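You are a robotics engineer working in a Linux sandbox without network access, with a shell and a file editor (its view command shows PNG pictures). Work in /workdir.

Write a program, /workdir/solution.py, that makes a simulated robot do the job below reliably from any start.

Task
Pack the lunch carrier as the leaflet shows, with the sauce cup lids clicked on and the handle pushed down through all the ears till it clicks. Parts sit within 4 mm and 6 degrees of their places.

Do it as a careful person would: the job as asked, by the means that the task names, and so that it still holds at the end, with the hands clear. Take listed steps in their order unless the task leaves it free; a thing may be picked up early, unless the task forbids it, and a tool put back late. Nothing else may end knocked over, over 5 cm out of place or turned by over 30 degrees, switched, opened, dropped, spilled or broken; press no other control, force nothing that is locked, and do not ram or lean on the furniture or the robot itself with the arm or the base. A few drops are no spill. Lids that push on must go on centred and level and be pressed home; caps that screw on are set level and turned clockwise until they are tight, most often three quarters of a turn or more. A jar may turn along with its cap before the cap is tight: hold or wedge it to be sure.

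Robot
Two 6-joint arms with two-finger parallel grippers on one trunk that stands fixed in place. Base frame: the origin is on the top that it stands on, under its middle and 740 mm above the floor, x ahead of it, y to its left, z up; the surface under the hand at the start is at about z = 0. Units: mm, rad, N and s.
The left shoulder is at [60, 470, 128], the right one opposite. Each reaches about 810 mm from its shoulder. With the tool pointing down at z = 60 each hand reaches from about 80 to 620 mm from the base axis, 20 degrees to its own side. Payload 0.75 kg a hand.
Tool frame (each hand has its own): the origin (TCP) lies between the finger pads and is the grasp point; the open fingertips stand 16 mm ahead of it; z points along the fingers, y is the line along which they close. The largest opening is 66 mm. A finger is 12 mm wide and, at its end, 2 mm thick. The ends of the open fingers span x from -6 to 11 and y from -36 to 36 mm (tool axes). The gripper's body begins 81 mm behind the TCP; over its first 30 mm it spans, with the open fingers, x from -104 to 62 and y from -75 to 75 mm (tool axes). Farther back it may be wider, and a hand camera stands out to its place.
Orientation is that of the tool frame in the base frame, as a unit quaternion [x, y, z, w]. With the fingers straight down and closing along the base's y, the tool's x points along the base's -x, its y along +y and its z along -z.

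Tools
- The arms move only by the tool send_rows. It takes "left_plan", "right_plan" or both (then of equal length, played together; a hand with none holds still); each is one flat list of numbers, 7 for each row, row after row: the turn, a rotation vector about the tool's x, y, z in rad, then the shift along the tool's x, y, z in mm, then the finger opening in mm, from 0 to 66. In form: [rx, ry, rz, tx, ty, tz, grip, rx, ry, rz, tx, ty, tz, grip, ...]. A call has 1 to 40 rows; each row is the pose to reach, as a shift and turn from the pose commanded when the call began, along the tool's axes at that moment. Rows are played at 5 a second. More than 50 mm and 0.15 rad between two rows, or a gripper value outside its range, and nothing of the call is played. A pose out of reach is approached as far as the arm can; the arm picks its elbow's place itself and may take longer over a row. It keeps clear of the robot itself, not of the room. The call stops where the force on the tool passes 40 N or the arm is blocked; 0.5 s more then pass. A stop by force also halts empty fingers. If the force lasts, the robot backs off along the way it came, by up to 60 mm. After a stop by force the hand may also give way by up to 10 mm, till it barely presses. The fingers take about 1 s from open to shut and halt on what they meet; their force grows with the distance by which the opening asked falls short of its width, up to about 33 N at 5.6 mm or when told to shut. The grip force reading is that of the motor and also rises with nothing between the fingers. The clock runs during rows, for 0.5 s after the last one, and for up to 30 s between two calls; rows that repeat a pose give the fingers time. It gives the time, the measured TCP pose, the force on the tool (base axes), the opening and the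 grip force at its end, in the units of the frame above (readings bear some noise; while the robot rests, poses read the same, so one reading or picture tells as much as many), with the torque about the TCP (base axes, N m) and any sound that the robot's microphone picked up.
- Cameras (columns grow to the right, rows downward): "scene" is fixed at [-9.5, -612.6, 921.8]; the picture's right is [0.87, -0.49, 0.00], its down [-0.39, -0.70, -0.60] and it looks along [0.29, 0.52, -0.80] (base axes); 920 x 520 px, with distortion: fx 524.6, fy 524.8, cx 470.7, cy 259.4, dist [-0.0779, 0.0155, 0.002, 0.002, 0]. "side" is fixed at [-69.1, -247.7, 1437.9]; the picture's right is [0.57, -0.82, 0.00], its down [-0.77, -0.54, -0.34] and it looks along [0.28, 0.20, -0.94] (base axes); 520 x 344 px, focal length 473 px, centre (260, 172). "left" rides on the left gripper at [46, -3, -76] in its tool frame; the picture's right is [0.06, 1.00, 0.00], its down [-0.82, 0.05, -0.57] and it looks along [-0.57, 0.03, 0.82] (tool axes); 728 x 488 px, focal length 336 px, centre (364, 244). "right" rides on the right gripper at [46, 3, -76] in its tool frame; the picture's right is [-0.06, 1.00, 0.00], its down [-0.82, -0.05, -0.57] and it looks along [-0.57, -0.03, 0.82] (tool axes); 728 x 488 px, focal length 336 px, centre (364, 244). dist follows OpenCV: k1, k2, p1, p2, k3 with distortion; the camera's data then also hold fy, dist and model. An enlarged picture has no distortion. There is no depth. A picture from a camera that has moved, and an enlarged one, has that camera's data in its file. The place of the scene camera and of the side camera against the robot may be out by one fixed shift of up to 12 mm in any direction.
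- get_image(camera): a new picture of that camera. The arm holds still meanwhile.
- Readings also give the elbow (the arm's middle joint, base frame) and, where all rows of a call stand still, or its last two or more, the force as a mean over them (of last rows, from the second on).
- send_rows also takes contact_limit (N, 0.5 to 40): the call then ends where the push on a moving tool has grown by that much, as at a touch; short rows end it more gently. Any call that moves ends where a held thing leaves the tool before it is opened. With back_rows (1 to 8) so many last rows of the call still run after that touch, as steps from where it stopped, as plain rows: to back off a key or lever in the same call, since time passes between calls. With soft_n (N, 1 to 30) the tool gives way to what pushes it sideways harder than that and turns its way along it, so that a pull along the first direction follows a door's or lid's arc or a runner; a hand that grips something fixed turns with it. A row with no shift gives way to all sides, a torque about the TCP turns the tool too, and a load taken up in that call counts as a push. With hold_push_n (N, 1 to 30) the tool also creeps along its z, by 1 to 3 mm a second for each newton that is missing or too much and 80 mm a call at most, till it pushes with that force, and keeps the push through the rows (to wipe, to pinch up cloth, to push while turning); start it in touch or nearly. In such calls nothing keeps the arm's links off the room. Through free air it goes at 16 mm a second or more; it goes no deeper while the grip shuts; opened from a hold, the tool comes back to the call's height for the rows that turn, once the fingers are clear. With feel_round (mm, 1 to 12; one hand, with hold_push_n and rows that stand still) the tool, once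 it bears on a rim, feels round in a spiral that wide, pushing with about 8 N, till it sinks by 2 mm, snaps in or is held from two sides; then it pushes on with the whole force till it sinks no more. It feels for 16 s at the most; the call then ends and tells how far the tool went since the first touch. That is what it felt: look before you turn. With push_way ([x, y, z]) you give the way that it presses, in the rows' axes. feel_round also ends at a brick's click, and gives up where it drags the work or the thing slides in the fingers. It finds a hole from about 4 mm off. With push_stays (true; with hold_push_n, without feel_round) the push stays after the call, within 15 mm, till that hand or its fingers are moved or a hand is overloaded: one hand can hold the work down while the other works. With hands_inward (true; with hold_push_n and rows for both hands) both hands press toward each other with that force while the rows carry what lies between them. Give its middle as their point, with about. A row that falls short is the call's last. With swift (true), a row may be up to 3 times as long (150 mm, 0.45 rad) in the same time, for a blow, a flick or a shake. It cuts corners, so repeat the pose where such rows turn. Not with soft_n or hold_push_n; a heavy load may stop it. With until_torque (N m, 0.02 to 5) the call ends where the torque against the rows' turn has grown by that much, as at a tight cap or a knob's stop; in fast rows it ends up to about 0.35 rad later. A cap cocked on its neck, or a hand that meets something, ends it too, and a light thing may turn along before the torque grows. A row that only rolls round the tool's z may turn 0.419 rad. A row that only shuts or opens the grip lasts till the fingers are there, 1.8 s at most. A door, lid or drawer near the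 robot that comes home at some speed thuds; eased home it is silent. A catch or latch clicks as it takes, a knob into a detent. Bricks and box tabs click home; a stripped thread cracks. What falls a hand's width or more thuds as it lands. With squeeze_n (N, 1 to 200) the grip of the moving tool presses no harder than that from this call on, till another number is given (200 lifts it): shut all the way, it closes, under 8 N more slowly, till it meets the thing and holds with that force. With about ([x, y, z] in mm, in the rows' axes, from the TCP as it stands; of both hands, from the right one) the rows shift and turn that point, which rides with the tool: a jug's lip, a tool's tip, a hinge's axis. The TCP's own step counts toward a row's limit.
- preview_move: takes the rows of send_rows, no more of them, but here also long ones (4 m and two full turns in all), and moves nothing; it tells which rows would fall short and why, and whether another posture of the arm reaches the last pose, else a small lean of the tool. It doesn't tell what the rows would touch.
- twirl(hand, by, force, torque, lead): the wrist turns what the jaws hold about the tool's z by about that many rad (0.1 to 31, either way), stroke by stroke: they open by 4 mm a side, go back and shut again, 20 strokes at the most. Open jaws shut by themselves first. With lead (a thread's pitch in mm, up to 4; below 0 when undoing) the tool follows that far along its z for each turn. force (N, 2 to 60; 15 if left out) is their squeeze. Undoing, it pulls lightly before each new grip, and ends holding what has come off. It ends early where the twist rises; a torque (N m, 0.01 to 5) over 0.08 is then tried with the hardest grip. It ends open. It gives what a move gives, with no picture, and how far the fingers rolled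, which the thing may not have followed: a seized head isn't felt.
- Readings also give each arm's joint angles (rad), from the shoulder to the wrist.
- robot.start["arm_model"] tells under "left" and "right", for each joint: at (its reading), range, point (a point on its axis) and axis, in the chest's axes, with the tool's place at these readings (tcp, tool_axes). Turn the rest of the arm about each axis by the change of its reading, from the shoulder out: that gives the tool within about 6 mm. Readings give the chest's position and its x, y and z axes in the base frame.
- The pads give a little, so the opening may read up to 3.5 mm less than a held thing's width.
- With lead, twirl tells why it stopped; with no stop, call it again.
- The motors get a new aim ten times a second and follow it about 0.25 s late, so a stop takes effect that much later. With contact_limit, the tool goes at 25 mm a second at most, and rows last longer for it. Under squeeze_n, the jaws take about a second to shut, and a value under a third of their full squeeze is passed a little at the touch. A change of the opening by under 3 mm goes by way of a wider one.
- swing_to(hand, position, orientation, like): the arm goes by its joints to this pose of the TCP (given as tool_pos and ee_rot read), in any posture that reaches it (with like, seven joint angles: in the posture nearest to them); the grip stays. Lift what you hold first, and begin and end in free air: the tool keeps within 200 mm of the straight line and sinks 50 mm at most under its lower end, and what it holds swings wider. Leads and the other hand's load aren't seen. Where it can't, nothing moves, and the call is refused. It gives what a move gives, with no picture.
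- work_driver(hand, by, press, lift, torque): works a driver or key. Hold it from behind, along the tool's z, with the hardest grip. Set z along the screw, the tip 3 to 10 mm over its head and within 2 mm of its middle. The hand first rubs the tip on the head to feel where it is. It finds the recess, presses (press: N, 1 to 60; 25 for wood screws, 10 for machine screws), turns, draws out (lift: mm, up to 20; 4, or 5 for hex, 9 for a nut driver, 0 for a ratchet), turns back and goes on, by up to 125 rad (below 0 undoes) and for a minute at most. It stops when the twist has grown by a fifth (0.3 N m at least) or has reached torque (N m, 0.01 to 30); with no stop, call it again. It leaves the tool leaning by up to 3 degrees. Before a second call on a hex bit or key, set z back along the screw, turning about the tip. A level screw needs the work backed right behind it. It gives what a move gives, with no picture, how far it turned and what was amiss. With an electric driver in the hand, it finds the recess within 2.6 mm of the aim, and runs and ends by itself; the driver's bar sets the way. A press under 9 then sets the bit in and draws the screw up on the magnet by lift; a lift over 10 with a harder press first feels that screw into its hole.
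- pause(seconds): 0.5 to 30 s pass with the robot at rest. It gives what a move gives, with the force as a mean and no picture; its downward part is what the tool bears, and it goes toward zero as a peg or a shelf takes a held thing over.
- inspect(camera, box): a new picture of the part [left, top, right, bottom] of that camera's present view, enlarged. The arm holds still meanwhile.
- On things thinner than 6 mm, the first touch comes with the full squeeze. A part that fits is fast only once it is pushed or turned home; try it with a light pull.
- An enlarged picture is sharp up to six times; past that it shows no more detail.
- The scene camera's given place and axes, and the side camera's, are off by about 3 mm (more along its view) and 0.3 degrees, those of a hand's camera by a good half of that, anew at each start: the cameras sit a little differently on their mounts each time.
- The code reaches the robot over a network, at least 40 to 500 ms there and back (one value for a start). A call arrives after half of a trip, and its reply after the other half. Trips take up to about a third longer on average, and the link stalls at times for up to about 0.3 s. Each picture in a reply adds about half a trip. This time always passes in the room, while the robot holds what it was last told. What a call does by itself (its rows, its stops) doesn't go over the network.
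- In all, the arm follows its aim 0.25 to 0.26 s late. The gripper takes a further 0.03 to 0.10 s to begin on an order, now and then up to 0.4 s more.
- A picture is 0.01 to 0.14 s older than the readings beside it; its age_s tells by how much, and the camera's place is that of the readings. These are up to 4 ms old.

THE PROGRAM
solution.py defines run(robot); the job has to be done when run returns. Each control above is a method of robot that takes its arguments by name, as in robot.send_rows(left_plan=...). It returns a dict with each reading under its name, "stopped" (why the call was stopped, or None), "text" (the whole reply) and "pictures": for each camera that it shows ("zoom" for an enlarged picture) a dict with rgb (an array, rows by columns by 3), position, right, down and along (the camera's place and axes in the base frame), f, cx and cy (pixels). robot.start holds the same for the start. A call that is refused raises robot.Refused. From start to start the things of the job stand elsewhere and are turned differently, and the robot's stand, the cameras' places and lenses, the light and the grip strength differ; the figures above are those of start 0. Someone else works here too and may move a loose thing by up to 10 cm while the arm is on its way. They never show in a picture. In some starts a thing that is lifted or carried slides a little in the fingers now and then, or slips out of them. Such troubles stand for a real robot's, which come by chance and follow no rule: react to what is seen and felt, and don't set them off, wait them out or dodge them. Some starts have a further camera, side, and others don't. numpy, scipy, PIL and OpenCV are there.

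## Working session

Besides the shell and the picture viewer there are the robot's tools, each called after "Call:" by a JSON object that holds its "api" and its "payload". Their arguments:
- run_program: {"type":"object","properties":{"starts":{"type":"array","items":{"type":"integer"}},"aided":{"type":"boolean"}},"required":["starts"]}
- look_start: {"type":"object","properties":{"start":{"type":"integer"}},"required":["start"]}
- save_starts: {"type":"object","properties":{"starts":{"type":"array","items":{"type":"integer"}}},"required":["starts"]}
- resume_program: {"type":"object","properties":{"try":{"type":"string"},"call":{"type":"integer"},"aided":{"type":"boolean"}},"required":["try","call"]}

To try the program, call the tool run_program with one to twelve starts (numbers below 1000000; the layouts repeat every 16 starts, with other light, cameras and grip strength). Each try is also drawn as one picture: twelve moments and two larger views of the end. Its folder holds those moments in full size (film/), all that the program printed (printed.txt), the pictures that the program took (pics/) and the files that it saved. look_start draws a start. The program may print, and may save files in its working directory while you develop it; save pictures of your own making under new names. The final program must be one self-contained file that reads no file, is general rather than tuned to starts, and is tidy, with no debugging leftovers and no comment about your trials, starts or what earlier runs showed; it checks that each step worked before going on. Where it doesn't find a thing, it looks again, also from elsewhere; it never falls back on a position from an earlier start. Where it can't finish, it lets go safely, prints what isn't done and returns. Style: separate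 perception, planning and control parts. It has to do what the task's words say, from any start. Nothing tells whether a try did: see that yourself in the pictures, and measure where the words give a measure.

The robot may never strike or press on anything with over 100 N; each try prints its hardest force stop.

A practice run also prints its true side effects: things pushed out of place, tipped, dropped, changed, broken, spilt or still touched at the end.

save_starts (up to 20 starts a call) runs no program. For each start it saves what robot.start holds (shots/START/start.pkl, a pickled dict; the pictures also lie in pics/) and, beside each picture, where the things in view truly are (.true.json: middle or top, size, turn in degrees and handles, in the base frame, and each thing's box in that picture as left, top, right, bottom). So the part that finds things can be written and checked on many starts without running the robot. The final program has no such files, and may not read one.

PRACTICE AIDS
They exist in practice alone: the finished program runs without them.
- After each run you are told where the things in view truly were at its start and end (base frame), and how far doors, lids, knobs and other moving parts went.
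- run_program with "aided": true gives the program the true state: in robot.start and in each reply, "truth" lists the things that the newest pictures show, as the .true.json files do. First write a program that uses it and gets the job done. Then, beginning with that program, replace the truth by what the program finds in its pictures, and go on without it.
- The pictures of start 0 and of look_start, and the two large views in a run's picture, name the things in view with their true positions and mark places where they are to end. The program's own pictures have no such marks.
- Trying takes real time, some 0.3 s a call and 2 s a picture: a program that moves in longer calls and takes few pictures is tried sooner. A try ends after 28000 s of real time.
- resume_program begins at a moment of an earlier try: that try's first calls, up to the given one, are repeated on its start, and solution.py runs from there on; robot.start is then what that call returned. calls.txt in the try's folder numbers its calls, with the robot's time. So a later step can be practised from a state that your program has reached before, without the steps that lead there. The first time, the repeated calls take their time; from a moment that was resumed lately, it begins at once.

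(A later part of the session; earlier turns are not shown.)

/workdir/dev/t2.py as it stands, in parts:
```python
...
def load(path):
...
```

```bash
cd /workdir && cat src/35_scene.py src/40_plan.py src/50_control.py
```

```text
def find_leaflet(views):
    """The middle of the leaflet's foot, with x pointing away from the robot, or None."""
    chart = Map(views, (480, 700, -550, 550), 0.0, 4.0)
    pale, (x, y), best = chart.tone("pale"), chart.offsets(210), (0.35, None)
    for turn in np.radians(np.arange(-24, 25, 3)):
        beyond = np.where(abs(y * np.cos(turn) - x * np.sin(turn)) < 205, x * np.cos(turn) + y * np.sin(turn), 99)
        score = chart.mean(pale, abs(beyond - 12) < 12, 0.8) - chart.mean(pale, abs(beyond + 12) < 12, 0.5)
        if score.max() > best[0]:
            best = score.max(), Pose.flat(chart.grid.reshape(-1, 3)[score.argmax()], turn)
    return best[1]


class Part:
    """A thing of the job: where it stands, or how it sits in the hand that holds it."""

    def __init__(self, name, shape):
        self.name, self.shape = name, shape
        self.pose = self.grip = None
        self.packed = False

    def refit(self, views, guess=None, doubt=4.0, least=0.45):
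        """Refines the pose of the standing part; tells whether the pictures show it there."""
        spread = (doubt, doubt, self.shape.foot_doubt, 1e-4, 1e-4, 1e-4 if self.shape.round else 0.06)
        pose, share, covariance = fit_outline(self.shape, guess or self.pose, views, spread)
        if share < least or covariance[0, 0] + covariance[1, 1] > 1.5 ** 2:
            return False
        self.pose = Pose.flat(pose.p, pose.yaw)
        return True

    def refit_grip(self, views):
        """Refines how the part sits in the hand, from pictures told in the tool's frame."""
        grip, share, _ = fit_outline(self.shape, self.grip, views, (3, 1.5, 3, 0.03, 0.08, 0.02))
        if share > 0.3:
            self.grip = grip
        return share > 0.3


class Scene:
    """All the parts and what else stands on the table."""

    def __init__(self):
        self.tins = [Part("teal tin", Tin("teal")), Part("cream tin", Tin("pale")),
                     Part("yellow tin", Tin("yellow", divided=False))]
        self.cups = [Part("sauce cup", Cup()) for _ in range(2)]
        self.cup_lids = [Part("sauce cup lid", CupLid()) for _ in range(2)]
        self.rolls = [Part("spring roll", Roll()) for _ in range(2)]
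        self.lid, self.handle = Part("tin lid", TinLid()), Part("carrier handle", Handle())
        self.parts = [*self.tins[::2], self.tins[1], self.handle, self.lid, *self.cup_lids, *self.cups, *self.rolls]
        self.leaflet = self.holder = None

    def columns(self, without=()):
        """Upright cylinders round all that stands on the table, as rows of x, y, top and radius."""
        bodies = [(part.pose, part.shape.columns()) for part in self.parts
                  if part.pose and not part.grip and part not in without]
        if self.holder:
            bodies.append((self.holder, np.array([[x, 0, 50, 42] for x in np.linspace(-60, 60, 5)])))
        return np.vstack([np.zeros((0, 4))] + [np.c_[pose @ rows[:, :3], rows[:, 3]] for pose, rows in bodies])

    def search(self, part, views, area=WORK_AREA):
        """Looks for the part in an area, leaving out the places of other parts."""
        others, shape = self.columns([p for p in self.parts if p is part or p.packed and part.packed]), part.shape
        for _, pose in candidates(shape, views, area, part.pose.p[2] if part.packed else shape.foot):
            if (np.hypot(*(others[:, :2] - pose.p[:2]).T) < others[:, 3] + 8).any() and part is not self.handle:
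                continue
            if part.pose is None and part in self.tins and shape.likeness(pose, views) < 0.12:
                continue
            pose = fit_outline(shape, pose, views, (5, 5, 0.1, 1e-4, 1e-4, 0.1), (8.0, 4.0))[0]
            if part.refit(views, shape.turn(pose, views)):
                return True
        return False

    def follow(self, part, views):
        """Finds the part again, at its place or as far off as somebody may have moved it."""
        x, y = part.pose.p[:2]
        return part.refit(views) or self.search(part, views, (x - 140, x + 140, y - 140, y + 140))

    def survey(self, views):
        """Looks for all parts that are not found yet, and gives those that are still missing."""
        for part in self.parts:
            if part.pose is None and self.search(part, views) and part is self.handle:
                self.holder = part.pose.raised(-part.pose.p[2])
        return [part for part in self.parts if part.pose is None]


# ======================================================================================
# Planning
# ======================================================================================

class Grasp:
    """How a kind of part is held: the tool's pose in the part's frame, and the fingers' figures."""

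    PAD_MIDDLE = 2.5

    def __init__(self, tips, width, opening, weight, release=7.0, squeeze=200.0, lean=0.0):
        self.tool = pointing(tips, 0.0, lean, np.pi / 2) @ Pose((-self.PAD_MIDDLE, 0, -TIP))
        self.width, self.opening, self.weight = width, opening, weight
        self.release, self.squeeze = release, squeeze


def grasp_of(part):
    shape = part.shape
    if isinstance(shape, Tin):
        return Grasp((0, 0, 22), 2, 20, 2.0, 14) if shape.divided else Grasp((0, Tin.RIM, 33), 3, 18, 2.5, 12)
    if isinstance(shape, Handle):
        return Grasp((0, 13 * np.sin(HANDLE_LEAN), shape.level - 13 * np.cos(HANDLE_LEAN)), 19, 50, 1.2, 25,
                     lean=HANDLE_LEAN)
    return {Cup: Grasp((0, 0, 22), 43, 62, 0.4), CupLid: Grasp((0, 0, 4.5), 50, 66, 0.1),
            Roll: Grasp((0, 0, 9.5), 30, 50, 0.3, 5.0, 12.0), TinLid: Grasp((0, 0, 19), 24, 50, 1.0, 20)}[type(shape)]


HANDLE_LEAN = 0.6


class Planner:
    """Chooses grasps, places and ways that keep the arms clear of everything."""

    BODY = np.array([(x, y, z) for x in np.linspace(-104, 70, 7) for y in np.linspace(-75, 75, 6) for z in (-78, -140)])
    ENOUGH = 25.0

    def __init__(self, scene, arms):
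        self.scene, self.arms = scene, arms
        feet = [(*arm.chain.shoulder[:2], top, radius) for arm in arms for top, radius in ((18, 115), (150, 72))]
        self.fixed = np.array([(0, 0, 2000, 28), (0, 0, 90, 55), *feet], float)

    def room(self, points, without=()):
        """How far each point is from the nearest obstacle."""
        columns = np.vstack([self.fixed, self.scene.columns(without)])
        beside = np.linalg.norm(points[:, None, :2] - columns[:, :2], axis=-1) - columns[:, 3]
        room = np.maximum(beside, points[:, 2:] - columns[:, 2]).min(1)
        if self.scene.leaflet:
            x, y, z = (self.scene.leaflet.inv @ points).T
            room = np.minimum(room, np.max([abs(y) - 240, z - 270, 0.45 * z - 0.89 * x], 0))
        return room

    def clearance(self, arm, q, opening, without=()):
        """The least room round the hand, the forearm and what the hand holds."""
        tool, (elbow, wrist) = arm.model.tool(q), arm.chain.frames(q)[1][[2, 4]]
        points = [self.BODY, *finger_points(opening)] + ([arm.held.grip @ arm.held.shape.hull()] if arm.held else [])
        return min(self.room(tool @ np.vstack(points), without).min(),
                   self.room(np.linspace(wrist, elbow, 8)[:5], without).min() - 40)

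    def best(self, arm, poses, opening, without=()):
        """The index of the pose that the arm takes most safely."""
        def merit(pose):
            q = arm.model.joints(pose)
            if q is None or arm.model.joints(pose.raised(50)) is None:
                return -np.inf
            return (min(self.clearance(arm, q, opening, without), 35) - 2 * abs(q[5])
                    - 100 * max(0.3 - arm.chain.margin(q), 0))

        merits = [merit(pose) for pose in poses]
        if max(merits) == -np.inf:
            raise Trouble(f"the {arm.side} arm does not reach that far")
        return int(np.argmax(merits))

    def face(self, arm, part):
        """Turns the part's frame, as far as its symmetry allows, to where it is best gripped."""
        grasp = grasp_of(part)
        frames = [part.pose.turned(a) for a in np.radians(np.arange(0, 360, 15 if part.shape.round else 180))]
        part.pose = frames[self.best(arm, [frame @ grasp.tool for frame in frames], grasp.opening, [part])]

    def arm_for(self, part):
        return min(self.arms, key=lambda arm: np.hypot(*(part.pose.p - arm.chain.shoulder)[:2]))

    def overlook(self, arm, part):
        """A pose above the grasp from which the hand's camera sees the whole part."""
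        grasp = part.pose @ grasp_of(part).tool
        over = Pose(np.r_[part.pose.p[:2], grasp.p[2]], grasp.R) @ Pose((0.35 * part.shape.radius, 0, 0))
        poses = [over.raised(height) for height in np.arange(45 + 2 * part.shape.radius, 40, -15.0)]
        return next((pose for pose in poses if arm.model.joints(pose) is not None), grasp.raised(50))

    def lookout(self, arm, spot):
        """A pose out of the other arm's way from which the hand's camera sees the spot."""
        return pointing((spot.p[0] + 10, spot.p[1] + 345 * arm.outward, 255), -arm.outward * np.pi / 2, 0.26)

    def work_spot(self, tin):
        """A free place for the carrier that both arms reach well, turned for the arm that sets the handle."""
        places = level_grid((150, 340, -110, 90), 0, 5.0).reshape(-1, 3)
        setter = self.arm_for(self.scene.handle)
        cost = 4 * np.maximum(Tin.radius + 45 - self.room(places + 5 * UP - 99 * UP, [tin]), 0)
        cost += 0.1 * np.linalg.norm(places - tin.pose.p, axis=1) + 2 * np.maximum(200 - np.linalg.norm(places, axis=1), 0)
        for arm in self.arms:
            far = np.linalg.norm((places - arm.chain.shoulder)[:, :2], axis=1)
            cost += 0.05 * np.maximum(far - 480, 0) ** 2
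        place = places[cost.argmin()]
        return Pose.flat(place, np.arctan2(*(place - setter.chain.shoulder)[1::-1]) - np.pi / 2)

    def route(self, arm, goal):
        """Legs of joint angles that lead to the goal: up and in, across, then out and down."""
        end = arm.model.joints(goal)
        if end is None:
            raise Trouble(f"the {arm.side} arm does not reach that far")
        start, opening = arm.pose, max(arm.width, arm.opening)
        enough = min([self.ENOUGH] + [self.clearance(arm, q, opening) - 3 for q in (arm.q, end)])

        def drawn_in(pose, height, reach):
            out = (pose.p - arm.chain.shoulder) * (1, 1, 0)
            return Pose(pose.p - unit(out) * max(np.linalg.norm(out) - reach, 0), pose.R).raised(max(height - pose.p[2], 0))

        def length(stops):
            return np.linalg.norm(np.diff([pose.p for pose in (start, *stops, goal)], axis=0), axis=1).sum()

        lowest, best = min(start.p[2], goal.p[2]), (-np.inf, None)
        ways = [(drawn_in(start, height, reach), drawn_in(goal, height, reach))
                for height in np.arange(lowest, max(lowest, 380) + 1, 35) for reach in (999, 430, 340, 250)]
        for first, second in sorted(ways, key=length):
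            if arm.model.joints(first) is None or arm.model.joints(second) is None:
                continue
            up, down = arm.line(first), arm.line(second, end)[::-1] + [end]
            across = list(np.linspace(up[-1], down[0], 3 + int(abs((down[0] - up[-1]) * (20, 20, 15, 8, 8, 5)).max())))
            room = min(self.clearance(arm, q, opening) for q in up + across + down)
            if room > best[0]:
                best = room, [up, across, down]
            if room >= enough:
                break
        if best[0] < min(enough, 5):
            raise Trouble(f"the {arm.side} arm finds no clear way")
        return best[1]


# ======================================================================================
# Control
# ======================================================================================

class Arm:
    """Moves one soft arm to true poses, allowing for its joints' sag and friction."""

    STIFFNESS = np.array([43.0, 265.0, 227.0, 78.0, 37.0, 10.0])
    FINEST = np.array([0.6, 0.8, 0.8, 1.2, 1.2, 2.5]) / 1000

    def __init__(self, robot, side):
        self.robot, self.side = robot, side
        start = robot.start
        self.chain = Chain(start["arm_model"][side], np.array(start["chest position"]))
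        self.outward = np.sign(self.chain.shoulder[1])
        self.opening, self.load, self.heard = OPEN, 0.0, ""
        self.held = self.partner = self.view = None
        self.surprise = np.zeros((3, 6))
        self.take(start)
        self.model = Calibration(self.chain, self.chain.tool(self.q).inv @ View(start["pictures"][side]).pose)
        self.aim = self.q - self._lag(self.q, np.zeros(6, int))

    def take(self, reply):
        """Joins the pose and joint readings of a reply into one set of joint angles."""
        q = np.array(reply[self.side + "_joint angles"])[Chain.JOINTS]
        read = Pose(reply[self.side + "_tool_pos"], Rotation.from_quat(reply[self.side + "_ee_rot"]).as_matrix())
        tool, J = self.chain.jacobian(q)
        gain = J.T / np.r_[[0.1] * 3, [0.001] * 3] ** 2
        self.q = q + np.linalg.solve(gain @ J + np.eye(6) / 0.0006 ** 2, gain @ tool.twist_to(read))
        self.width = reply[self.side + "_width"]

    @property
    def pose(self):
        return self.model.tool(self.q)

    def _give(self, q, newtons, point=(0, 0, 0)):
        """How far the joints give way under a downward force at a point of the tool."""
        tool, points, axes = self.chain.frames(q)
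        return newtons * (axes * np.cross(UP, tool @ point - points)).sum(1) / 1000 / self.STIFFNESS

    def _lag(self, q, way):
        """Where the joints come to rest against their aim after moving this way (-1, 0 or 1 each)."""
        friction = np.array([5.0, 4.5 + 1.3 * abs(self.chain.weight_torques(q)[1]), 7.5, 3.0, 4.0, 5.0]) / 1000
        sag = np.array([0, 1, 1, 0, 0, 0]) * (0.004 + friction)
        return sag - way * friction + self._give(q, self.load) + self.surprise[way, np.arange(6)]

    def aims_along(self, legs, pace=1.0):
        """Aims that lead smoothly along legs (lists of joint angles), and the way each joint goes last."""
        aims, last, lag, way = [], self.q, self.q - self.aim, np.zeros(6, int)
        for number, leg in enumerate(legs):
            path = np.array([last, *leg])
            tools = [self.chain.tool(q) for q in path]
            twists = [a.twist_to(b) for a, b in zip(tools, tools[1:])]
            run = np.cumsum([0] + [1e-6 + max(np.linalg.norm(t[:3]), 320 * np.linalg.norm(t[3:])) for t in twists])
            if run[-1] < 1 and (aims or number < len(legs) - 1):
                continue
            count = int(max(4 + np.sqrt(run[-1]) / pace, 2 + run[-1] / 26))
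            moving = np.ptp(path, axis=0) > self.FINEST
            for share in np.sin(np.linspace(0, np.pi / 2, count + 1)[1:]) ** 2:
                q = np.where(moving, [np.interp(share * run[-1], run, angles) for angles in path.T], last)
                way = np.where(moving, np.sign(q - last), way).astype(int)
                lag = lag + 0.4 * moving * (self._lag(q, way) - lag)
                aims.append(q - lag)
                last = q
        return aims, way

    def adapt(self, goal, way, before):
        """Learns from where a free move ended."""
        miss = (self.q - goal) * (way != 0)
        stuck = (way != 0) & ((self.q - before) * way < 0.3 * abs(goal - before))
        miss = np.clip(0.7 * miss - 0.001 * way * stuck, -0.006, 0.006)
        self.surprise += 0.4 * miss
        self.surprise[way, np.arange(6)] += 0.6 * miss
        self.surprise = np.clip(self.surprise, -0.025, 0.025)

    def rows(self, aims):
        origin = self.chain.tool(self.aim).inv
        steps = [origin @ self.chain.tool(aim) for aim in aims]
        return [float(v) for step in steps for v in (*rotvec(step.R), *step.p, self.opening)]

    def stopped_at(self, aims):
        """The aim that holds after a stop: the one on the way that lies nearest to the tool."""
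        tool = self.chain.tool(self.q)
        on_the_way = np.vstack([np.linspace(a, b, 12) for a, b in zip([self.aim, *aims], aims)])
        return min(on_the_way, key=lambda aim: np.linalg.norm(self.chain.tool(aim).twist_to(tool) * (1, 1, 1, 50, 50, 50)))

    def line(self, goal, start=None):
        """Joint angles along the straight way to a pose."""
        path = [self.q if start is None else start]
        start = self.model.tool(path[0])
        twist = start.twist_to(goal)
        count = 1 + int(max(np.linalg.norm(twist[:3]) / 15, np.linalg.norm(twist[3:]) / 0.12))
        for i in range(count):
            path.append(self.model.joints(start.moved(twist * (i + 1) / count), path[-1]))
            if path[-1] is None:
                raise Trouble(f"the {self.side} arm does not reach that far")
        return path[1:]

    def go(self, *goals, pace=1.0, free=True):
        """Moves in straight lines through poses; free tells that nothing is touched."""
        legs = [self.line(goals[0])]
        for goal in goals[1:]:
            legs.append(self.line(goal, legs[-1][-1]))
        follow({self: legs}, pace, free)

    def miss(self, goal, point=(0, 0, 0)):
        """How far a point of the tool is from where it would be at the goal."""
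        return self.pose @ point - goal @ point

    def settle(self, goal, point=(0, 0, 0), within=0.8, tries=6):
        """Comes down to a pose, again and again till a point of the tool is over its place."""
        for _ in range(tries):
            self.go(*([goal] if self.miss(goal)[2] > 5 else [goal.raised(9), goal]))
            if np.hypot(*self.miss(goal, point)[:2]) < within:
                return

    def press(self, newtons, point=(0, 0, 0)):
        """Presses down harder by so much with a point of the tool."""
        give = self._give(self.q, newtons, point)
        play({self: [self.aim + give * share for share in (*np.linspace(0, 1, 4 + int(abs(newtons) / 3))[1:], 1)]})

    def grip(self, opening, squeeze=200.0):
        self.opening = min(opening, OPEN)
        play({self: [self.aim] * 2}, squeeze_n=squeeze)

    def look(self, table, picture=None):
        """A picture of the hand's camera with its true pose, which also refines the calibration."""
        if picture is None:
            self.take(self.robot.pause(seconds=0.5))
            picture = self.robot.get_image(camera=self.side)["pictures"][self.side]
        view = self._view(picture)
        covariance = table.register(view, self.model.expect_camera(self.q)[1])
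        if covariance is not None:
            self.model.learn(self.q, view.pose, covariance)
        view.pose = self.pose @ self.model.mount()
        if view.wood is None:
            view.wood = table.wood
        self.view = view
        return view

    def look_closely(self, points):
        """An enlarged picture of what lies at these points."""
        box = self.view.within(self.view.pose @ (self.pose @ self.model.mount()).inv).box_around(points)
        return self._view(self.robot.inspect(camera=self.side, box=box)["pictures"]["zoom"])

    def _view(self, picture):
        view = View(picture)
        view.pose, view.wood = self.pose @ self.model.mount(), self.view and self.view.wood
        view.hide_fingers(self.pose, self.width)
        return view


def play(aims, **options):
    """Plays rows for one or both arms together; aims maps each arm to its list."""
    length = max(len(own) for own in aims.values())
    first = next(iter(aims))
    for start in range(0, length, 40):
        part = {arm: (own + own[-1:] * (length - len(own)))[start:start + 40] for arm, own in aims.items()}
        reply = first.robot.send_rows(**{arm.side + "_plan": arm.rows(own) for arm, own in part.items()}, **options)
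        for arm in (first, first.partner):
            arm.take(reply)
        for arm, own in part.items():
            arm.aim = arm.stopped_at(own) if reply["stopped"] else own[-1]
            arm.heard += reply["text"]
        if reply["stopped"]:
            raise Trouble(reply["stopped"])


def follow(legs, pace=1.0, free=True):
    """Leads one or both arms along their ways; legs maps each arm to its lists of joint angles."""
    plans = {arm: (arm.q, *arm.aims_along(own, pace)) for arm, own in legs.items()}
    play({arm: aims for arm, (_, aims, _) in plans.items()})
    if free:
        for arm, (before, _, way) in plans.items():
            arm.adapt(legs[arm][-1][-1], way, before)
```

```bash
cd /workdir && cat src/60_job.py dev/harness.py dev/mk.sh dev/base.py dev/fv.py
```

```text
# ======================================================================================
# The job
# ======================================================================================

class Job:
    """Packs the carrier step by step."""

    # Poses of the left hand, mirrored for the right: place, heading of the camera, lean and its heading.
    SURVEY = [((300, 330, 280), 90, 0, 0), ((340, 300, 290), 0, 12, 0), ((130, 240, 290), 0, 12, 90),
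              ((280, 165, 290), -90, 0, 0), ((380, 150, 290), -165, 22, -45)]

    def __init__(self, robot):
        self.robot = robot
        self.arms = left, right = Arm(robot, "left"), Arm(robot, "right")
        left.partner, right.partner = right, left
        self.scene = Scene()
        self.planner = Planner(self.scene, self.arms)
        self.whole_scene = View(robot.start["pictures"]["scene"])
        self.table = self.top = None

    def steps(self):
        scene = self.scene
        return [("the look at the table", self.survey),
                ("the teal tin", self.set_base),
                ("the first sauce cup", lambda: self.put_in(scene.cups[0], 29.0)),
                ("the second sauce cup", lambda: self.put_in(scene.cups[1], -29.0)),
                ("the first sauce cup lid", lambda: self.cap(scene.cup_lids[0], scene.cups[0])),
                ("the second sauce cup lid", lambda: self.cap(scene.cup_lids[1], scene.cups[1])),
                ("the cream tin", lambda: self.stack(scene.tins[1])),
                ("the first spring roll", lambda: self.put_in(scene.rolls[0], 24.0)),
                ("the second spring roll", lambda: self.put_in(scene.rolls[1], -24.0)),
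                ("the yellow tin", lambda: self.stack(scene.tins[2])),
                ("the tin lid", lambda: self.stack(scene.lid)),
                ("the handle", self.set_handle)]

    # Looking

    def scene_view(self, points):
        view = View(self.robot.inspect(camera="scene", box=self.whole_scene.box_around(points))["pictures"]["zoom"])
        if self.table:
            view.pose, view.wood = self.table.camera, self.table.wood
        return view

    def survey(self):
        fixed = [self.scene_view([(x, y + side, 0) for x in (30, 600) for side in (-150, 150)])
                 for y in (-420, -140, 140, 420)]
        self.table = Table(fixed)
        self.whole_scene.pose = self.table.camera
        views = [arm.look(self.table, self.robot.start["pictures"][arm.side]) for arm in self.arms]
        for place, yaw, lean, toward in self.SURVEY:
            follow({arm: [arm.line(pointing(np.multiply(place, (1, arm.outward, 1)),
                                            *np.radians([yaw * arm.outward, lean, toward * arm.outward])))]
                    for arm in self.arms}, pace=1.5)
            views += [arm.look(self.table) for arm in self.arms]
        self.scene.leaflet = find_leaflet(views)
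        missing = self.scene.survey(fixed + views)
        if missing:
            raise Trouble("not to be seen: " + ", ".join(part.name for part in missing))
        self.top = self.scene.tins[0]
        for arm in self.arms:
            self.stand_by(arm)

    def find(self, part, views):
        if not self.scene.follow(part, views):
            raise Trouble(f"the {part.name} is not to be seen")

    def look_at_work(self, arm, height=60):
        """Pictures of the carrier's top from the working hand and from the other one."""
        around = self.top.pose @ np.vstack([Edge.circle(85, z, "", 12).points for z in (10, 52 + height)])
        return [arm.look(self.table), arm.partner.look_closely(around)]

    # Moving

    def travel(self, arm, goal):
        follow({arm: self.planner.route(arm, goal)}, pace=1.2 if arm.held else 1.7)

    def stand_by(self, arm):
        lookout = self.planner.lookout(arm, self.top.pose)
        if np.linalg.norm(arm.miss(lookout, (-100, 0, 0))) > 30:
            arm.opening = OPEN
            self.travel(arm, lookout)
            arm.look(self.table)

    def pick(self, part):
        """Takes the part up with the nearer arm, and gives that arm."""
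        arm, grasp = self.planner.arm_for(part), grasp_of(part)
        self.stand_by(arm.partner)
        depth = part.shape.height - (grasp.tool @ (0, 0, TIP))[2]
        for _ in range(4):
            self.planner.face(arm, part)
            before, arm.opening = part.pose, OPEN
            self.travel(arm, self.planner.overlook(arm, part))
            views = [arm.look(self.table)]
            self.find(part, views)
            if gap(before, part.pose) < 10 and abs(wrap(before.yaw - part.pose.yaw)) < 0.2:
                arm.go((part.pose @ grasp.tool).raised(depth + 22), pace=1.7)
                views.append(arm.look(self.table))
                if part.refit(views[1:]) and part.refit(views):
                    break
        else:
            raise Trouble(f"the {part.name} does not stay where it is seen")
        goal, arm.opening = part.pose @ grasp.tool, grasp.opening
        arm.settle(goal.raised(depth + 5), within=2.5)
        arm.go(goal)
        for _ in range(3):
            if abs(arm.miss(goal)[2]) > 1.5:
                arm.settle(goal, tries=1)
        arm.grip(0.0, grasp.squeeze)
        if not grasp.width - 5 < arm.width < grasp.width + 3:
            raise Trouble(f"the fingers did not close on the {part.name}")
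        seen, part.grip = arm.pose.inv @ part.pose, grasp.tool.inv
        part.grip.p[::2] = seen.p[::2]
        arm.held, arm.load = part, grasp.weight
        arm.go(arm.pose.raised(45))
        return arm

    def bring(self, arm, place, above):
        """Carries the held part over a place, given by a function, and looks at both.

        Gives the pose of the tool that sets the part down there."""
        part = arm.held
        turns = np.radians(np.arange(0, 360, 30 if part is self.scene.lid else 180))
        turn = turns[self.planner.best(arm, [place().turned(a).raised(above) @ part.grip.inv for a in turns], arm.width)]
        self.travel(arm, place().turned(turn).raised(above) @ part.grip.inv)
        views = self.look_at_work(arm, 30 + part.shape.height)
        part.refit_grip([view.within(arm.pose) for view in views])
        return turn, views

    def let_go(self, arm):
        part = arm.held
        pose = arm.pose @ part.grip
        arm.grip(arm.width + grasp_of(part).release)
        part.pose, part.grip, arm.held, arm.load = pose, None, None, 0.0
        arm.go(arm.pose.raised(45))
        arm.opening = OPEN

    def check_view(self, arm):
        over = Pose(np.r_[self.top.pose.p[:2], self.top.pose.p[2]], pointing((0, 0, 0), arm.pose.yaw + np.pi).R) @ Pose((20, 0, 0))
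        pose = next(p for p in (over.raised(h) for h in range(190, 40, -15)) if arm.model.joints(p) is not None)
        self.travel(arm, pose)
        return self.look_at_work(arm, 10)

    # The steps

    def set_base(self):
        tin = self.top
        spot = self.planner.work_spot(tin)
        arm = self.pick(tin)
        tin.pose = spot
        self.stand_by(arm.partner)
        turn, _ = self.bring(arm, lambda: spot, 30)
        goal = spot.turned(turn) @ tin.grip.inv
        arm.go(goal.raised(6))
        arm.go(goal.raised(-3), free=False)
        self.let_go(arm)
        tin.pose, tin.packed = spot, True
        self.find(tin, self.check_view(arm))

    def put_in(self, part, aside):
        arm, tin = self.pick(part), self.top

        def place():
            return tin.pose @ Pose.flat((0, aside, Tin.FLOOR), np.pi / 2 * part.shape.round)

        turn, views = self.bring(arm, place, 65)
        self.find(tin, views)
        goal = place().turned(turn) @ part.grip.inv
        arm.settle(goal.raised(48), part.grip.p, 2.0)
        if part.shape.round:
            arm.settle(goal.raised(9), part.grip.p, 1.2)
            arm.go(goal.raised(-2), free=False)
        else:
            arm.settle(goal.raised(24), part.grip.p, 1.2)
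            arm.go(goal.raised(11), free=False)
        self.let_go(arm)
        part.pose, part.packed = place(), True
        views = self.check_view(arm)
        self.find(tin, views)
        self.find(part, views)

    def cap(self, lid, cup):
        arm, tin = self.pick(lid), self.top

        def place():
            return Pose.flat(cup.pose.p + UP * Cup.height, tin.pose.yaw + np.pi / 2)

        turn, views = self.bring(arm, place, 45)
        self.find(tin, views)
        self.find(cup, views)
        goal = place().turned(turn) @ lid.grip.inv
        arm.settle(goal.raised(18), lid.grip.p, 2.0)
        arm.settle(goal.raised(4), lid.grip.p, 0.8)
        arm.go(goal.raised(-10), free=False)
        arm.heard, pressed = "", 0
        while "click" not in arm.heard and pressed < 30:
            arm.press(6, lid.grip.p)
            pressed += 6
        arm.press(-pressed, lid.grip.p)
        self.let_go(arm)
        lid.pose, lid.packed = place().raised(-9), True
        views = self.check_view(arm)
        self.find(tin, views)
        self.find(lid, views)

    def stack(self, part):
        arm, tin = self.pick(part), self.top

        def place():
            return tin.pose.raised(Tin.PITCH)

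        turn, views = self.bring(arm, place, 35)
        self.find(tin, views[1:])
        goal = place().turned(turn) @ part.grip.inv
        arm.settle(goal.raised(9), part.grip.p, 0.8)
        arm.go(goal.raised(-4), free=False)
        self.let_go(arm)
        part.pose, part.packed, self.top = place(), True, part
        self.find(part, self.check_view(arm))

    def set_handle(self):
        raise Trouble("not written")


import pickle, time, traceback, os, io
np.set_printoptions(suppress=True, linewidth=200, precision=1)
class Spy:
    def __init__(s, robot):
        s._r = robot; s.start = robot.start; s.Refused = robot.Refused; s.n = 0; s.log = []; s.truth = robot.start.get('truth'); s.t = 0; s.last = None
    def __getattr__(s, name):
        f = getattr(s._r, name)
        def call(**kw):
            s.n += 1
            r = f(**kw); d = dict(r); d.pop('pictures', None)
            s.log.append((s.n, name, kw, d)); s.t = r.get('time', s.t)
            if 'time' in r: s.last = r
            if r.get('pictures') and r.get('truth'): s.truth = r['truth']
            odd = [l for l in r['text'].split('\n') if l and not l.startswith(('time', 'left_', 'right_', 'chest', 'left joints', 'right joints', 'truth'))]
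            if odd and not r.get('pictures'): print('   #%d' % s.n, ' | '.join(odd)[:300])
            return r
        return call
SPY = None; VIEWS = []; FITS = []
def P(p): return '%s yaw %.1f tilt %s' % (p.p, np.degrees(p.yaw), np.degrees(p.R[:2, 2]))
def view_id(v):
    if not hasattr(v.tones, 'ident') and '_id' not in v.tones:
        v.tones['_id'] = len(VIEWS)
        VIEWS.append(dict(rgb=cv2.imencode('.png', v.rgb)[1].ravel(), f=v.focal, c=v.centre, p=v.pose.p, R=v.pose.R, free=cv2.imencode('.png', v.free)[1].ravel(), wood=v.wood, n=SPY.n, truth=SPY.truth))
    return v.tones['_id']
_fit = fit_outline
def fit_outline(shape, pose, views, spread, *a, **k):
    out = _fit(shape, pose, views, spread, *a, **k)
    FITS.append(dict(shape=(type(shape).__name__, dict(shape.__dict__)), pose=(pose.p, pose.R), out=(out[0].p, out[0].R), views=[(view_id(v), v.pose.p, v.pose.R) for v in views], spread=spread, a=a, k=k, share=out[1], n=SPY.n))
    d = pose.twist_to(out[0])
    if len(views) < 8: print('   fit%d %s v%d share %.2f moved %s %s -> %s' % (len(FITS) - 1, type(shape).__name__, len(views), out[1], d[:3], np.degrees(d[3:]), out[0].p))
    return out
def traced(cls, name, after):
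    f = getattr(cls, name)
    def g(self, *a, **k):
        r = f(self, *a, **k); after(self, r, *a, **k); return r
    setattr(cls, name, g)
def held(arm): return ' held ' + P(arm.pose @ arm.held.grip) if arm.held else ''
traced(Arm, 'go', lambda s, r, *g, **k: print('   go #%d miss %s%s' % (SPY.n, s.miss(g[-1]), '' if k.get('free', True) else held(s))))
traced(Arm, 'grip', lambda s, r, *a, **k: print('   grip #%d %s width %.1f force %.1f' % (SPY.n, s.side, s.width, SPY.last[s.side + '_grip_force'])))
traced(Arm, 'press', lambda s, r, *a, **k: print('   press #%d %.0f F %s tool %s%s' % (SPY.n, a[0], SPY.last[s.side + '_wrist_force'], s.pose.p, held(s))))
_learn = Calibration.learn; LEARN = []
def learn(s, q, cam, cov):
    d = s.expect_camera(q)[0].twist_to(cam); LEARN.append((s.chain.shoulder[1] > 0, q, cam.p, cam.R, cov, d, SPY.n)); _learn(s, q, cam, cov)
Calibration.learn = learn
class Pk(pickle.Pickler):
    def persistent_id(s, o):
        if isinstance(o, Spy): return 'robot'
        if isinstance(o, type) and globals().get(o.__name__) is o and o.__module__ == Pose.__module__: return o.__name__
class Un(pickle.Unpickler):
    def persistent_load(s, i): return SPY if i == 'robot' else G[i]
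G = dict(globals())
def report(job):
    tr = SPY.truth or []
    base = [t for t in tr if t['name'] == job.top.name]
    if base:
        B = Pose.flat(base[0]['centre'][:2] + [0], np.radians(base[0]['yaw']))
        print('  TRUE', '; '.join('%s %s yaw %.0f tilt %s' % (t['name'], B.inv @ t['centre'], np.degrees(wrap(np.radians(t['yaw']) - B.yaw, np.pi)), t.get('tilt')) for t in tr if np.hypot(*(B.inv @ t['centre'])[:2]) < 70))
    B = job.top.pose.raised(-job.top.pose.p[2])
    print('  SEEN', '; '.join('%s %s yaw %.1f' % (p.name, (B.inv @ p.pose).p, np.degrees(wrap(p.pose.yaw - B.yaw, np.pi))) for p in job.scene.parts if p.packed))
def run(robot):
    global SPY
    SPY = Spy(robot); first = 0; t0 = time.time()
    try:
        if RESUME: first = RESUME[1]; job, SPY.n = Un(open('/workdir/runs/%s/state%d.pkl' % RESUME, 'rb')).load()
        else: job = Job(SPY)
        for i, (name, step) in enumerate(job.steps()):
            if i < first: continue
            for a in job.arms:
                if a.view: a.view.tones = {}
            Pk(open('state%d.pkl' % i, 'wb')).dump((job, SPY.n))
            if i > LAST: break
            print('STEP %d %s after call %d t=%.0f real %.0f cpu %.0f' % (i, name, SPY.n, SPY.t, time.time() - t0, time.process_time()))
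            step(); report(job)
    except Exception:
        traceback.print_exc(file=sys.stdout)
    finally:
        pickle.dump(dict(log=SPY.log, views=VIEWS, fits=FITS, learn=LEARN), open('log.pkl', 'wb'))
import sys
#!/bin/bash
# mk.sh [last step] [run dir] [first step] [extra file]
cd /workdir; cat src/[0-6]*.py dev/harness.py $4 > solution.py
echo "LAST = ${1:-99}" >> solution.py
if [ -n "$2" ] && [ "$2" != "-" ]; then echo "RESUME = ('$2', $3)" >> solution.py; else echo "RESUME = None" >> solution.py; fi
python3 -c "import runpy; runpy.run_path('solution.py')"
import sys, time, glob, pickle; sys.path.insert(0, 'dev')
exec(''.join(open(f).read() for f in sorted(glob.glob('src/*.py'))))
np.set_printoptions(suppress=True, linewidth=200, precision=2)
def mkview(d):
    rgb = d['rgb'] if d['rgb'].ndim == 3 else cv2.imdecode(d['rgb'], 1)
    v = View(dict(rgb=rgb, f=d['f'][0], fy=d['f'][1], cx=d['c'][0] + .5, cy=d['c'][1] + .5, position=d['p'], right=d['R'][:, 0], down=d['R'][:, 1], along=d['R'][:, 2]))
    v.free = d['free'] if d['free'].shape == rgb.shape[:2] else cv2.imdecode(d['free'], 0); v.wood = d['wood']; return v
def loadsv(n):
    vs, tr = pickle.load(open('dev/sv_%s.pkl' % n, 'rb')); return [mkview(d) for d in vs], tr
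def sheet(ims, cols, path='view/a.png'):
    ims = [im if im.ndim == 3 else np.dstack([im] * 3) for im in ims]
    h = max(i.shape[0] for i in ims); w = max(i.shape[1] for i in ims)
    ims = [np.pad(i, ((0, h - i.shape[0] + 2), (0, w - i.shape[1] + 2), (0, 0))) for i in ims]
    while len(ims) % cols: ims.append(ims[0] * 0)
    cv2.imwrite(path, np.clip(np.vstack([np.hstack(ims[i:i + cols]) for i in range(0, len(ims), cols)]), 0, 255).astype(np.uint8)[..., ::-1])
def draw(v, shape, pose, size=260, base=None, reach=2.5, margin=1.35):
    c = pose @ (0, 0, shape.height / 2); px = v.project(c); r = margin * max(shape.radius, shape.height / 2) * v.focal[0] / max((v.pose.inv @ c)[2], 20)
    if (v.pose.inv @ c)[2] < 20 or (px < -r / 3).any() or (px > v.size + r / 3).any(): return None
    r = min(r, 400)
    k = size / 2 / r; M = np.array([[k, 0, size / 2 - k * px[0]], [0, k, size / 2 - k * px[1]]])
    src = v.rgb if base is None else np.dstack([np.clip(tone(v, base) * 200, 0, 255).astype(np.uint8)] * 3)
    im = cv2.warpAffine(src, M, (size, size), flags=cv2.INTER_CUBIC)
    if hasattr(shape, 'outline'):
        for e in shape.outline(pose.inv @ v.pose.p):
            if not len(e.points): continue
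            w = pose @ e.points; w = w + e.swell * unit(np.cross(w - v.pose.p, e.tangents @ pose.R.T))
            for q in v.project(w): cv2.circle(im, tuple(int(a) for a in np.clip((M[:, :2] @ q + M[:, 2]) * 16, -1e6, 1e6)), 10, (0, 255, 0), -1, cv2.LINE_AA, 4)
    return im
class Log:
    def __init__(s, run):
        s.__dict__ = pickle.load(open(glob.glob('runs/%s*' % run.replace('_', '_start') if '_' not in run else 'runs/' + run.replace('_', '_start'))[0] + '/log.pkl', 'rb'))
    def view(s, i): return mkview(s.views[i])
    def fit(s, i):
        f = s.fits[i]; sh = object.__new__(globals()[f['shape'][0]]); sh.__dict__.update(f['shape'][1]); vs = []
        for j, p, R in f['views']: v = s.view(j); v.pose = Pose(p, R); v.id = j; vs.append(v)
        return sh, Pose(*f['pose']), Pose(*f['out']), vs, f
def label(im, t):
    im = np.ascontiguousarray(im); cv2.putText(im, t, (3, 14), 0, 0.5, (255, 0, 255), 1, cv2.LINE_AA); return im
exec(open('dev/base.py').read())
ims = []; size = int(sys.argv[1])
for a in sys.argv[2:]:
    if '_' in a: L = Log(a); continue
    sh, p0, p1, vs, f = L.fit(int(a))
    for v in vs:
        im = draw(v, sh, p1, size, margin=1.3 if sh.radius > 50 else 2.2)
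        if im is not None: ims.append(label(im, 'fit%s v%d %.2f' % (a, v.id, f['share'])))
sheet(ims, max(1, 1600 // size))
```

```bash
cd /workdir && ls runs/011_start2 | head -30 && cat runs/011_start2/printed.txt | cut -c1-170 | sed -n 60,260p
```

```text
calls.txt
film
film.png
log.pkl
pics
printed.txt
solution.py
state0.pkl
state1.pkl
state2.pkl
state3.pkl
state4.pkl
state5.pkl
state6.pkl
state7.pkl
  SEEN teal tin [ 0.   0.  -0.7] yaw 0.0; sauce cup [ 1.  28.2  6.3] yaw 89.9; sauce cup [  0.1 -28.7   5.6] yaw 89.9
STEP 4 the first sauce cup lid after call 109 t=196 real 310 cpu 17
   fit41 CupLid v1 share 1.00 moved [-0.2 -0.2 -0.1] [0. 0. 0.] -> [463.4 186.5  -0.7]
   go #113 miss [-0.6  1.5 -1.6]
   fit42 CupLid v1 share 1.00 moved [-0.2 -0.  -0.2] [0. 0. 0.] -> [463.2 186.4  -0.9]
   fit43 CupLid v2 share 1.00 moved [ 0.1 -0.1 -0.2] [0. 0. 0.] -> [463.3 186.3  -1.1]
   go #116 miss [ 0.6 -0.3  2. ]
   go #117 miss [-0.8 -0.2  0. ]
   grip #118 left width 49.5 force 26.1
   go #119 miss [-0.9 -1.  -0.6]
   fit44 CupLid v2 share 0.98 moved [ 0.6 -0.2 -0.1] [ 0.   0.1 -0. ] -> [ 2.8 -0.2 19.2]
   fit45 Tin v2 share 0.67 moved [ 0.3 -0.5  0.4] [0.  0.  0.1] -> [199.2  -1.   -0.3]
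   fit46 Cup v2 share 0.59 moved [ 0.2  1.1 -0. ] [ 0. -0. -0.] -> [208.1  27.2   6.2]
   go #124 miss [-1.   0.5 -0.6]
   go #125 miss [-0.4 -0.6 -0.5]
   #126 heard: snap
   go #126 miss [ 0.5 -1.4  2.4] held [208.6  25.8  29.7] yaw -106.5 tilt [-0.2 -0.1]
   press #127 6 F [0.2, -3.5, 14.0] tool [208.   23.3  48.8] held [208.6  25.9  29.6] yaw -106.5 tilt [-0.3  0.5]
   press #128 6 F [1.5, -4.2, 20.7] tool [207.9  23.4  48.8] held [208.5  26.   29.5] yaw -106.4 tilt [-0.2  0.4]
   press #129 6 F [0.0, -1.4, 24.2] tool [207.8  23.6  48.8] held [208.4  26.2  29.5] yaw -106.4 tilt [-0.1  0.5]
   press #130 6 F [0.5, -6.0, 29.7] tool [208.   23.5  48.4] held [208.6  26.1  29.2] yaw -106.4 tilt [-0.1  0.5]
   press #131 6 F [-0.5, 2.8, 30.5] tool [207.8  24.1  48.3] held [208.3  26.7  29.1] yaw -106.4 tilt [-0.   0.4]
   press #132 -30 F [0.6, -4.4, 9.3] tool [208.   24.5  48.4] held [208.6  27.2  29.2] yaw -106.5 tilt [-0.1  0.1]
   grip #133 left width 56.8 force 0.0
   go #134 miss [0.1 0.  0.2]
   fit47 Tin v2 share 0.84 moved [ 0.1  0.7 -0. ] [ 0.  -0.  -0.3] -> [199.4  -0.3  -0.3]
   fit48 CupLid v2 share 0.60 moved [ 0.5 -0.3  0.3] [ 0. -0. -0.] -> [208.6  26.9  28.6]
  TRUE teal tin [ 0.  0. 26.] yaw 0 tilt 0; sauce cup [ 1.7 28.7 23. ] yaw 45 tilt 0; sauce cup [  0.5 -29.1  23. ] yaw -84 tilt 0; sauce cup lid [ 1.7 28.7 36. ] yaw 28 
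  SEEN teal tin [ 0.   0.  -0.3] yaw 0.0; sauce cup lid [ 1.  28.7 28.6] yaw -89.7; sauce cup [ 0.5 28.9  6.2] yaw -90.0; sauce cup [ -0.1 -29.1   5.6] yaw -89.9
STEP 5 the second sauce cup lid after call 138 t=250 real 417 cpu 17
   fit49 CupLid v1 share 1.00 moved [-0.3  0.  -0.1] [0. 0. 0.] -> [448.3 288.4  -0.5]
   go #142 miss [ 0.9  2.6 -1. ]
   fit50 CupLid v1 share 1.00 moved [ 0.2 -0.1 -0.2] [0. 0. 0.] -> [448.5 288.3  -0.7]
   fit51 CupLid v2 share 1.00 moved [ 0.  -0.  -0.2] [0. 0. 0.] -> [448.5 288.3  -0.9]
   go #145 miss [-1.3 -0.4 -1.3]
   go #146 miss [ 0.3 -1.7 -0. ]
   grip #147 left width 49.5 force 26.2
   go #148 miss [ 1.2 -0.4  1.7]
   fit52 CupLid v2 share 0.87 moved [ 0.5 -0.1  0.2] [-0.3  0.5  0. ] -> [ 3.8 -0.1 20.5]
   fit53 Tin v2 share 0.75 moved [ 0.   0.1 -0.1] [ 0.  -0.   0.1] -> [199.4  -0.2  -0.4]
   fit54 Cup v2 share 0.47 moved [0.3 2.1 0.2] [ 0.  0. -0.] -> [191.2 -26.    5.8]
   go #153 miss [-1.3 -0.1 -0.1]
   go #154 miss [ 0.2  0.  -0.5]
   #155 heard: snap
   go #155 miss [0.6 0.4 2.8] held [191.8 -25.7  29.5] yaw -106.7 tilt [-0.1  0.2]
   press #156 6 F [-0.7, 4.3, 11.5] tool [190.8 -29.4  49.8] held [191.8 -25.9  29.3] yaw -107.0 tilt [-0.3  0.2]
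   press #157 6 F [0.4, -1.6, 20.7] tool [190.7 -29.5  49.7] held [191.7 -26.1  29.2] yaw -107.0 tilt [-0.3  0.2]
   press #158 6 F [0.3, -0.8, 24.0] tool [190.5 -29.5  49.7] held [191.4 -26.2  29.1] yaw -107.0 tilt [-0.2  0.3]
   press #159 6 F [-0.5, 7.6, 24.8] tool [190.3 -29.3  49.6] held [191.2 -25.9  29.1] yaw -107.0 tilt [-0.1  0.2]
   press #160 6 F [-1.1, 5.6, 29.6] tool [190.1 -28.9  48.4] held [191.  -25.5  27.9] yaw -107.0 tilt [-0.1  0.1]
   press #161 -30 F [-0.1, -1.0, 7.1] tool [190.2 -28.8  48.5] held [191.1 -25.2  28. ] yaw -107.0 tilt [-0.1 -0.2]
   grip #162 left width 56.4 force 0.0
   go #163 miss [-0.3  0.2 -0.7]
   fit55 Tin v2 share 0.81 moved [-0.2  0.2  0.2] [ 0.  -0.  -0.1] -> [199.2  -0.   -0.2]
   fit56 CupLid v2 share 0.52 moved [-0.5 -0.7  0. ] [ 0. -0.  0.] -> [190.6 -26.7  27.8]
  TRUE teal tin [ 0.  0. 26.] yaw 0 tilt 0; sauce cup [ 1.7 28.7 23. ] yaw 44 tilt 0; sauce cup [ -0.3 -26.2  23. ] yaw -85 tilt 0; sauce cup lid [ -0.3 -26.2  36. ] yaw 
  SEEN teal tin [ 0.   0.  -0.2] yaw 0.0; sauce cup lid [ 1.3 28.4 28.6] yaw -89.7; sauce cup lid [ -0.6 -28.   27.8] yaw -89.9; sauce cup [ 0.7 28.6  6.2] yaw -89.9; sau
STEP 6 the cream tin after call 167 t=308 real 510 cpu 18
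   fit57 Tin v1 share 0.83 moved [-0.4 -0.1  0.2] [-0.  -0.  -0.2] -> [105.6 147.5  -0.1]
   go #171 miss [-0.3 -0.4  0.6]
   fit58 Tin v1 share 0.94 moved [-0.1 -0.1  0.1] [-0.  -0.  -0.1] -> [105.6 147.4   0. ]
   fit59 Tin v2 share 0.94 moved [0.1 0.2 0.3] [-0.  -0.   0.1] -> [105.7 147.7   0.3]
   go #174 miss [-0.   0.5  0.6]
   go #175 miss [-0.7 -0.2  0.4]
   grip #176 left width 1.7 force 26.0
   go #177 miss [ 1.4 -0.3 -0.5]
   fit60 Tin v2 share 0.80 moved [0.5 0.2 0.5] [-0.9 -0.2  0.3] -> [ 3.4  0.2 38.7]
   fit61 Tin v1 share 0.55 moved [-0.2 -0.5  0. ] [-0.   0.   0.1] -> [199.1  -0.5  -0.2]
   go #182 miss [-0.2 -0.5 -1.2]
   go #183 miss [ 0.1 -0.8  2.3] held [199.1  -1.4  45.6] yaw -16.6 tilt [0.  0.1]
   grip #184 left width 15.5 force 0.1
   go #185 miss [ 0.  -0.1 -1.4]
   fit62 Tin v2 share 0.79 moved [ 0.3 -0.7 -0.9] [-0.  0.  0.] -> [199.3  -1.3  46.4]
  TRUE teal tin [-0.3  1.  26. ] yaw -1 tilt 0; cream tin [ 0.  0. 72.] yaw 0 tilt 0; sauce cup [ 1.9 29.7 23. ] yaw 43 tilt 0; sauce cup [ -1.1 -25.3  23. ] yaw -86 tilt
  SEEN teal tin [-0.5  0.6 -0.2] yaw -0.0; cream tin [ 0.   0.  46.4] yaw 0.0; sauce cup lid [ 0.9 29.6 28.6] yaw -89.9; sauce cup lid [ -1.1 -26.8  27.8] yaw 89.9; sauce
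STEP 7 the first spring roll after call 189 t=352 real 580 cpu 19
   fit63 Roll v1 share 0.99 moved [ 0.1 -0.2  0.6] [ 0.  -0.   0.3] -> [ 137.  -157.     1.1]
   go #196 miss [ 0.4 -1.   0.5]
   fit64 Roll v1 share 1.00 moved [-0.2 -0.3 -0.3] [ 0.   0.  -0.1] -> [ 136.8 -157.3    0.8]
   fit65 Roll v2 share 0.99 moved [ 0.1  0.1 -0. ] [0. 0. 0.] -> [ 136.9 -157.2    0.8]
   go #199 miss [-0.1 -0.1  0.7]
   go #200 miss [ 0.2  0.5 -0.2]
   grip #201 right width 29.7 force 12.7
   go #202 miss [-0.6  0.5 -0.2]
   fit66 Roll v2 share 0.65 moved [-0.4 -0.2  0.7] [0.9 1.  0.2] -> [ 3.1 -0.2 24.3]
   fit67 Tin v2 share 0.82 moved [ 0.   0.3 -0.4] [-0.   0.  -0.1] -> [199.4  -0.9  46. ]
   go #208 miss [-1.6 -0.2 -3.4]
   go #209 miss [-0.4  0.7  0.3]
   go #210 miss [0.2 0.5 0.8] held [206.3  22.6  63.7] yaw 163.5 tilt [0.2 0.1]
   grip #211 right width 34.0 force 0.1
   go #212 miss [-0.2 -0.1 -1. ]
   fit68 Tin v2 share 0.97 moved [-0.4 -0.9 -0.3] [-0.  0. -0.] -> [198.9  -1.8  45.7]
   fit69 Roll v2 share 0.24 moved [ 0.5 -1.6 -0.2] [ 0.   0.  -3.1] -> [206.7  20.5  51.8]
   fit70 Roll v2 share 0.23 moved [-1.1  2.7  0. ] [-0.   0.   2.5] -> [203.1  22.8  52. ]
   fit71 Roll v2 share 0.24 moved [-1.4  0.8  0.4] [ 0.   0.  -0.2] -> [201.7  23.6  52.4]
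Traceback (most recent call last):
  File "solution.py", line 1527, in run
    step(); report(job)
    ~~~~^^
  File "solution.py", line 1261, in <lambda>
    ("the first spring roll", lambda: self.put_in(scene.rolls[0], 24.0)),
                                      ~~~~~~~~~~~^^^^^^^^^^^^^^^^^^^^^^
  File "solution.py", line 1410, in put_in
    self.find(part, views)
    ~~~~~~~~~^^^^^^^^^^^^^
  File "solution.py", line 1296, in find
    raise Trouble(f"the {part.name} is not to be seen")
<run_path>.Trouble: the spring roll is not to be seen
```

```bash
cd /workdir && python3 -c "
import json
d=json.load(open('shots/0/pics/000_scene.true.json'))
for t in (d if isinstance(d,list) else d.get('things',d)): print(t)
"; ls shots/0/pics
```

```text
{'name': 'teal tin', 'centre': [260.0, -72.0, 26.0], 'size': [139.0, 120.0, 52.0], 'yaw': -88.0, 'tilt': 0, 'foot_top_z': [0.0, 52.0], 'box': [429, 254, 490, 316]}
{'name': 'cream tin', 'centre': [165.0, 95.0, 26.0], 'size': [139.0, 120.0, 52.0], 'yaw': -6.0, 'tilt': 0, 'foot_top_z': [0.0, 52.0], 'box': [351, 218, 416, 275]}
{'name': 'yellow tin', 'centre': [456.0, 54.0, 26.0], 'size': [139.0, 120.0, 52.0], 'yaw': 3.0, 'tilt': 0, 'foot_top_z': [0.0, 52.0], 'box': [481, 184, 538, 236]}
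{'name': 'tin lid', 'centre': [348.0, -469.0, 17.0], 'size': [120.0, 120.0, 34.0], 'yaw': 148.0, 'tilt': 0, 'foot_top_z': [0.0, 34.0], 'box': [577, 402, 648, 472]}
{'name': 'sauce cup', 'centre': [366.0, 218.0, 16.0], 'size': [43.0, 43.0, 31.0], 'yaw': -105.0, 'tilt': 0, 'foot_top_z': [0.0, 31.0], 'box': [432, 171, 450, 193]}
{'name': 'spring roll', 'centre': [118.0, -153.0, 13.0], 'size': [76.0, 30.0, 25.0], 'yaw': -95.0, 'tilt': 0, 'foot_top_z': [0.0, 25.0], 'box': [401, 332, 428, 369]}
{'name': 'sauce cup', 'centre': [269.0, 288.0, 16.0], 'size': [43.0, 43.0, 31.0], 'yaw': -45.0, 'tilt': 0, 'foot_top_z': [0.0, 31.0], 'box': [383, 167, 401, 188]}
{'name': 'spring roll', 'centre': [353.0, -212.0, 13.0], 'size': [76.0, 30.0, 25.0], 'yaw': -100.0, 'tilt': 0, 'foot_top_z': [0.0, 25.0], 'box': [522, 304, 548, 340]}
{'name': 'sauce cup lid', 'centre': [400.0, 394.0, 6.0], 'size': [50.0, 50.0, 12.0], 'yaw': 11.0, 'tilt': 0, 'foot_top_z': [0.0, 12.0], 'box': [413, 132, 433, 148]}
{'name': 'sauce cup lid', 'centre': [497.0, 193.0, 6.0], 'size': [50.0, 50.0, 12.0], 'yaw': 117.0, 'tilt': 0, 'foot_top_z': [0.0, 12.0], 'box': [483, 165, 504, 182]}
{'name': 'carrier handle', 'centre': [446.0, -195.0, 107.0], 'size': [132.0, 19.0, 194.0], 'yaw': -82.0, 'tilt': 2, 'foot_top_z': [10.0, 204.0], 'box': [547, 214, 612, 311]}
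{'name': 'square dish', 'centre': [257.0, -245.0, 4.0], 'size': [130.0, 130.0, 8.0], 'yaw': -90.0, 'tilt': 0, 'foot_top_z': [0.0, 8.0], 'box': [459, 320, 540, 395]}
{'name': 'leaflet', 'centre': [665.0, 182.0, 133.0], 'size': [420.0, 193.0, 265.0], 'yaw': -87.0, 'tilt': 0, 'foot_top_z': [0.0, 265.0], 'box': [476, 17, 654, 223]}
{'name': 'handle holder', 'centre': [449.0, -195.0, 25.0], 'size': [180.0, 70.0, 50.0], 'yaw': -82.0, 'tilt': 0, 'foot_top_z': [0.0, 50.0], 'box': [527, 252, 602, 331]}
000_left.json
000_left.png
000_left.true.json
000_right.json
000_right.png
000_right.true.json
000_scene.json
000_scene.png
000_scene.true.json
000_side.json
000_side.png
000_side.true.json
```

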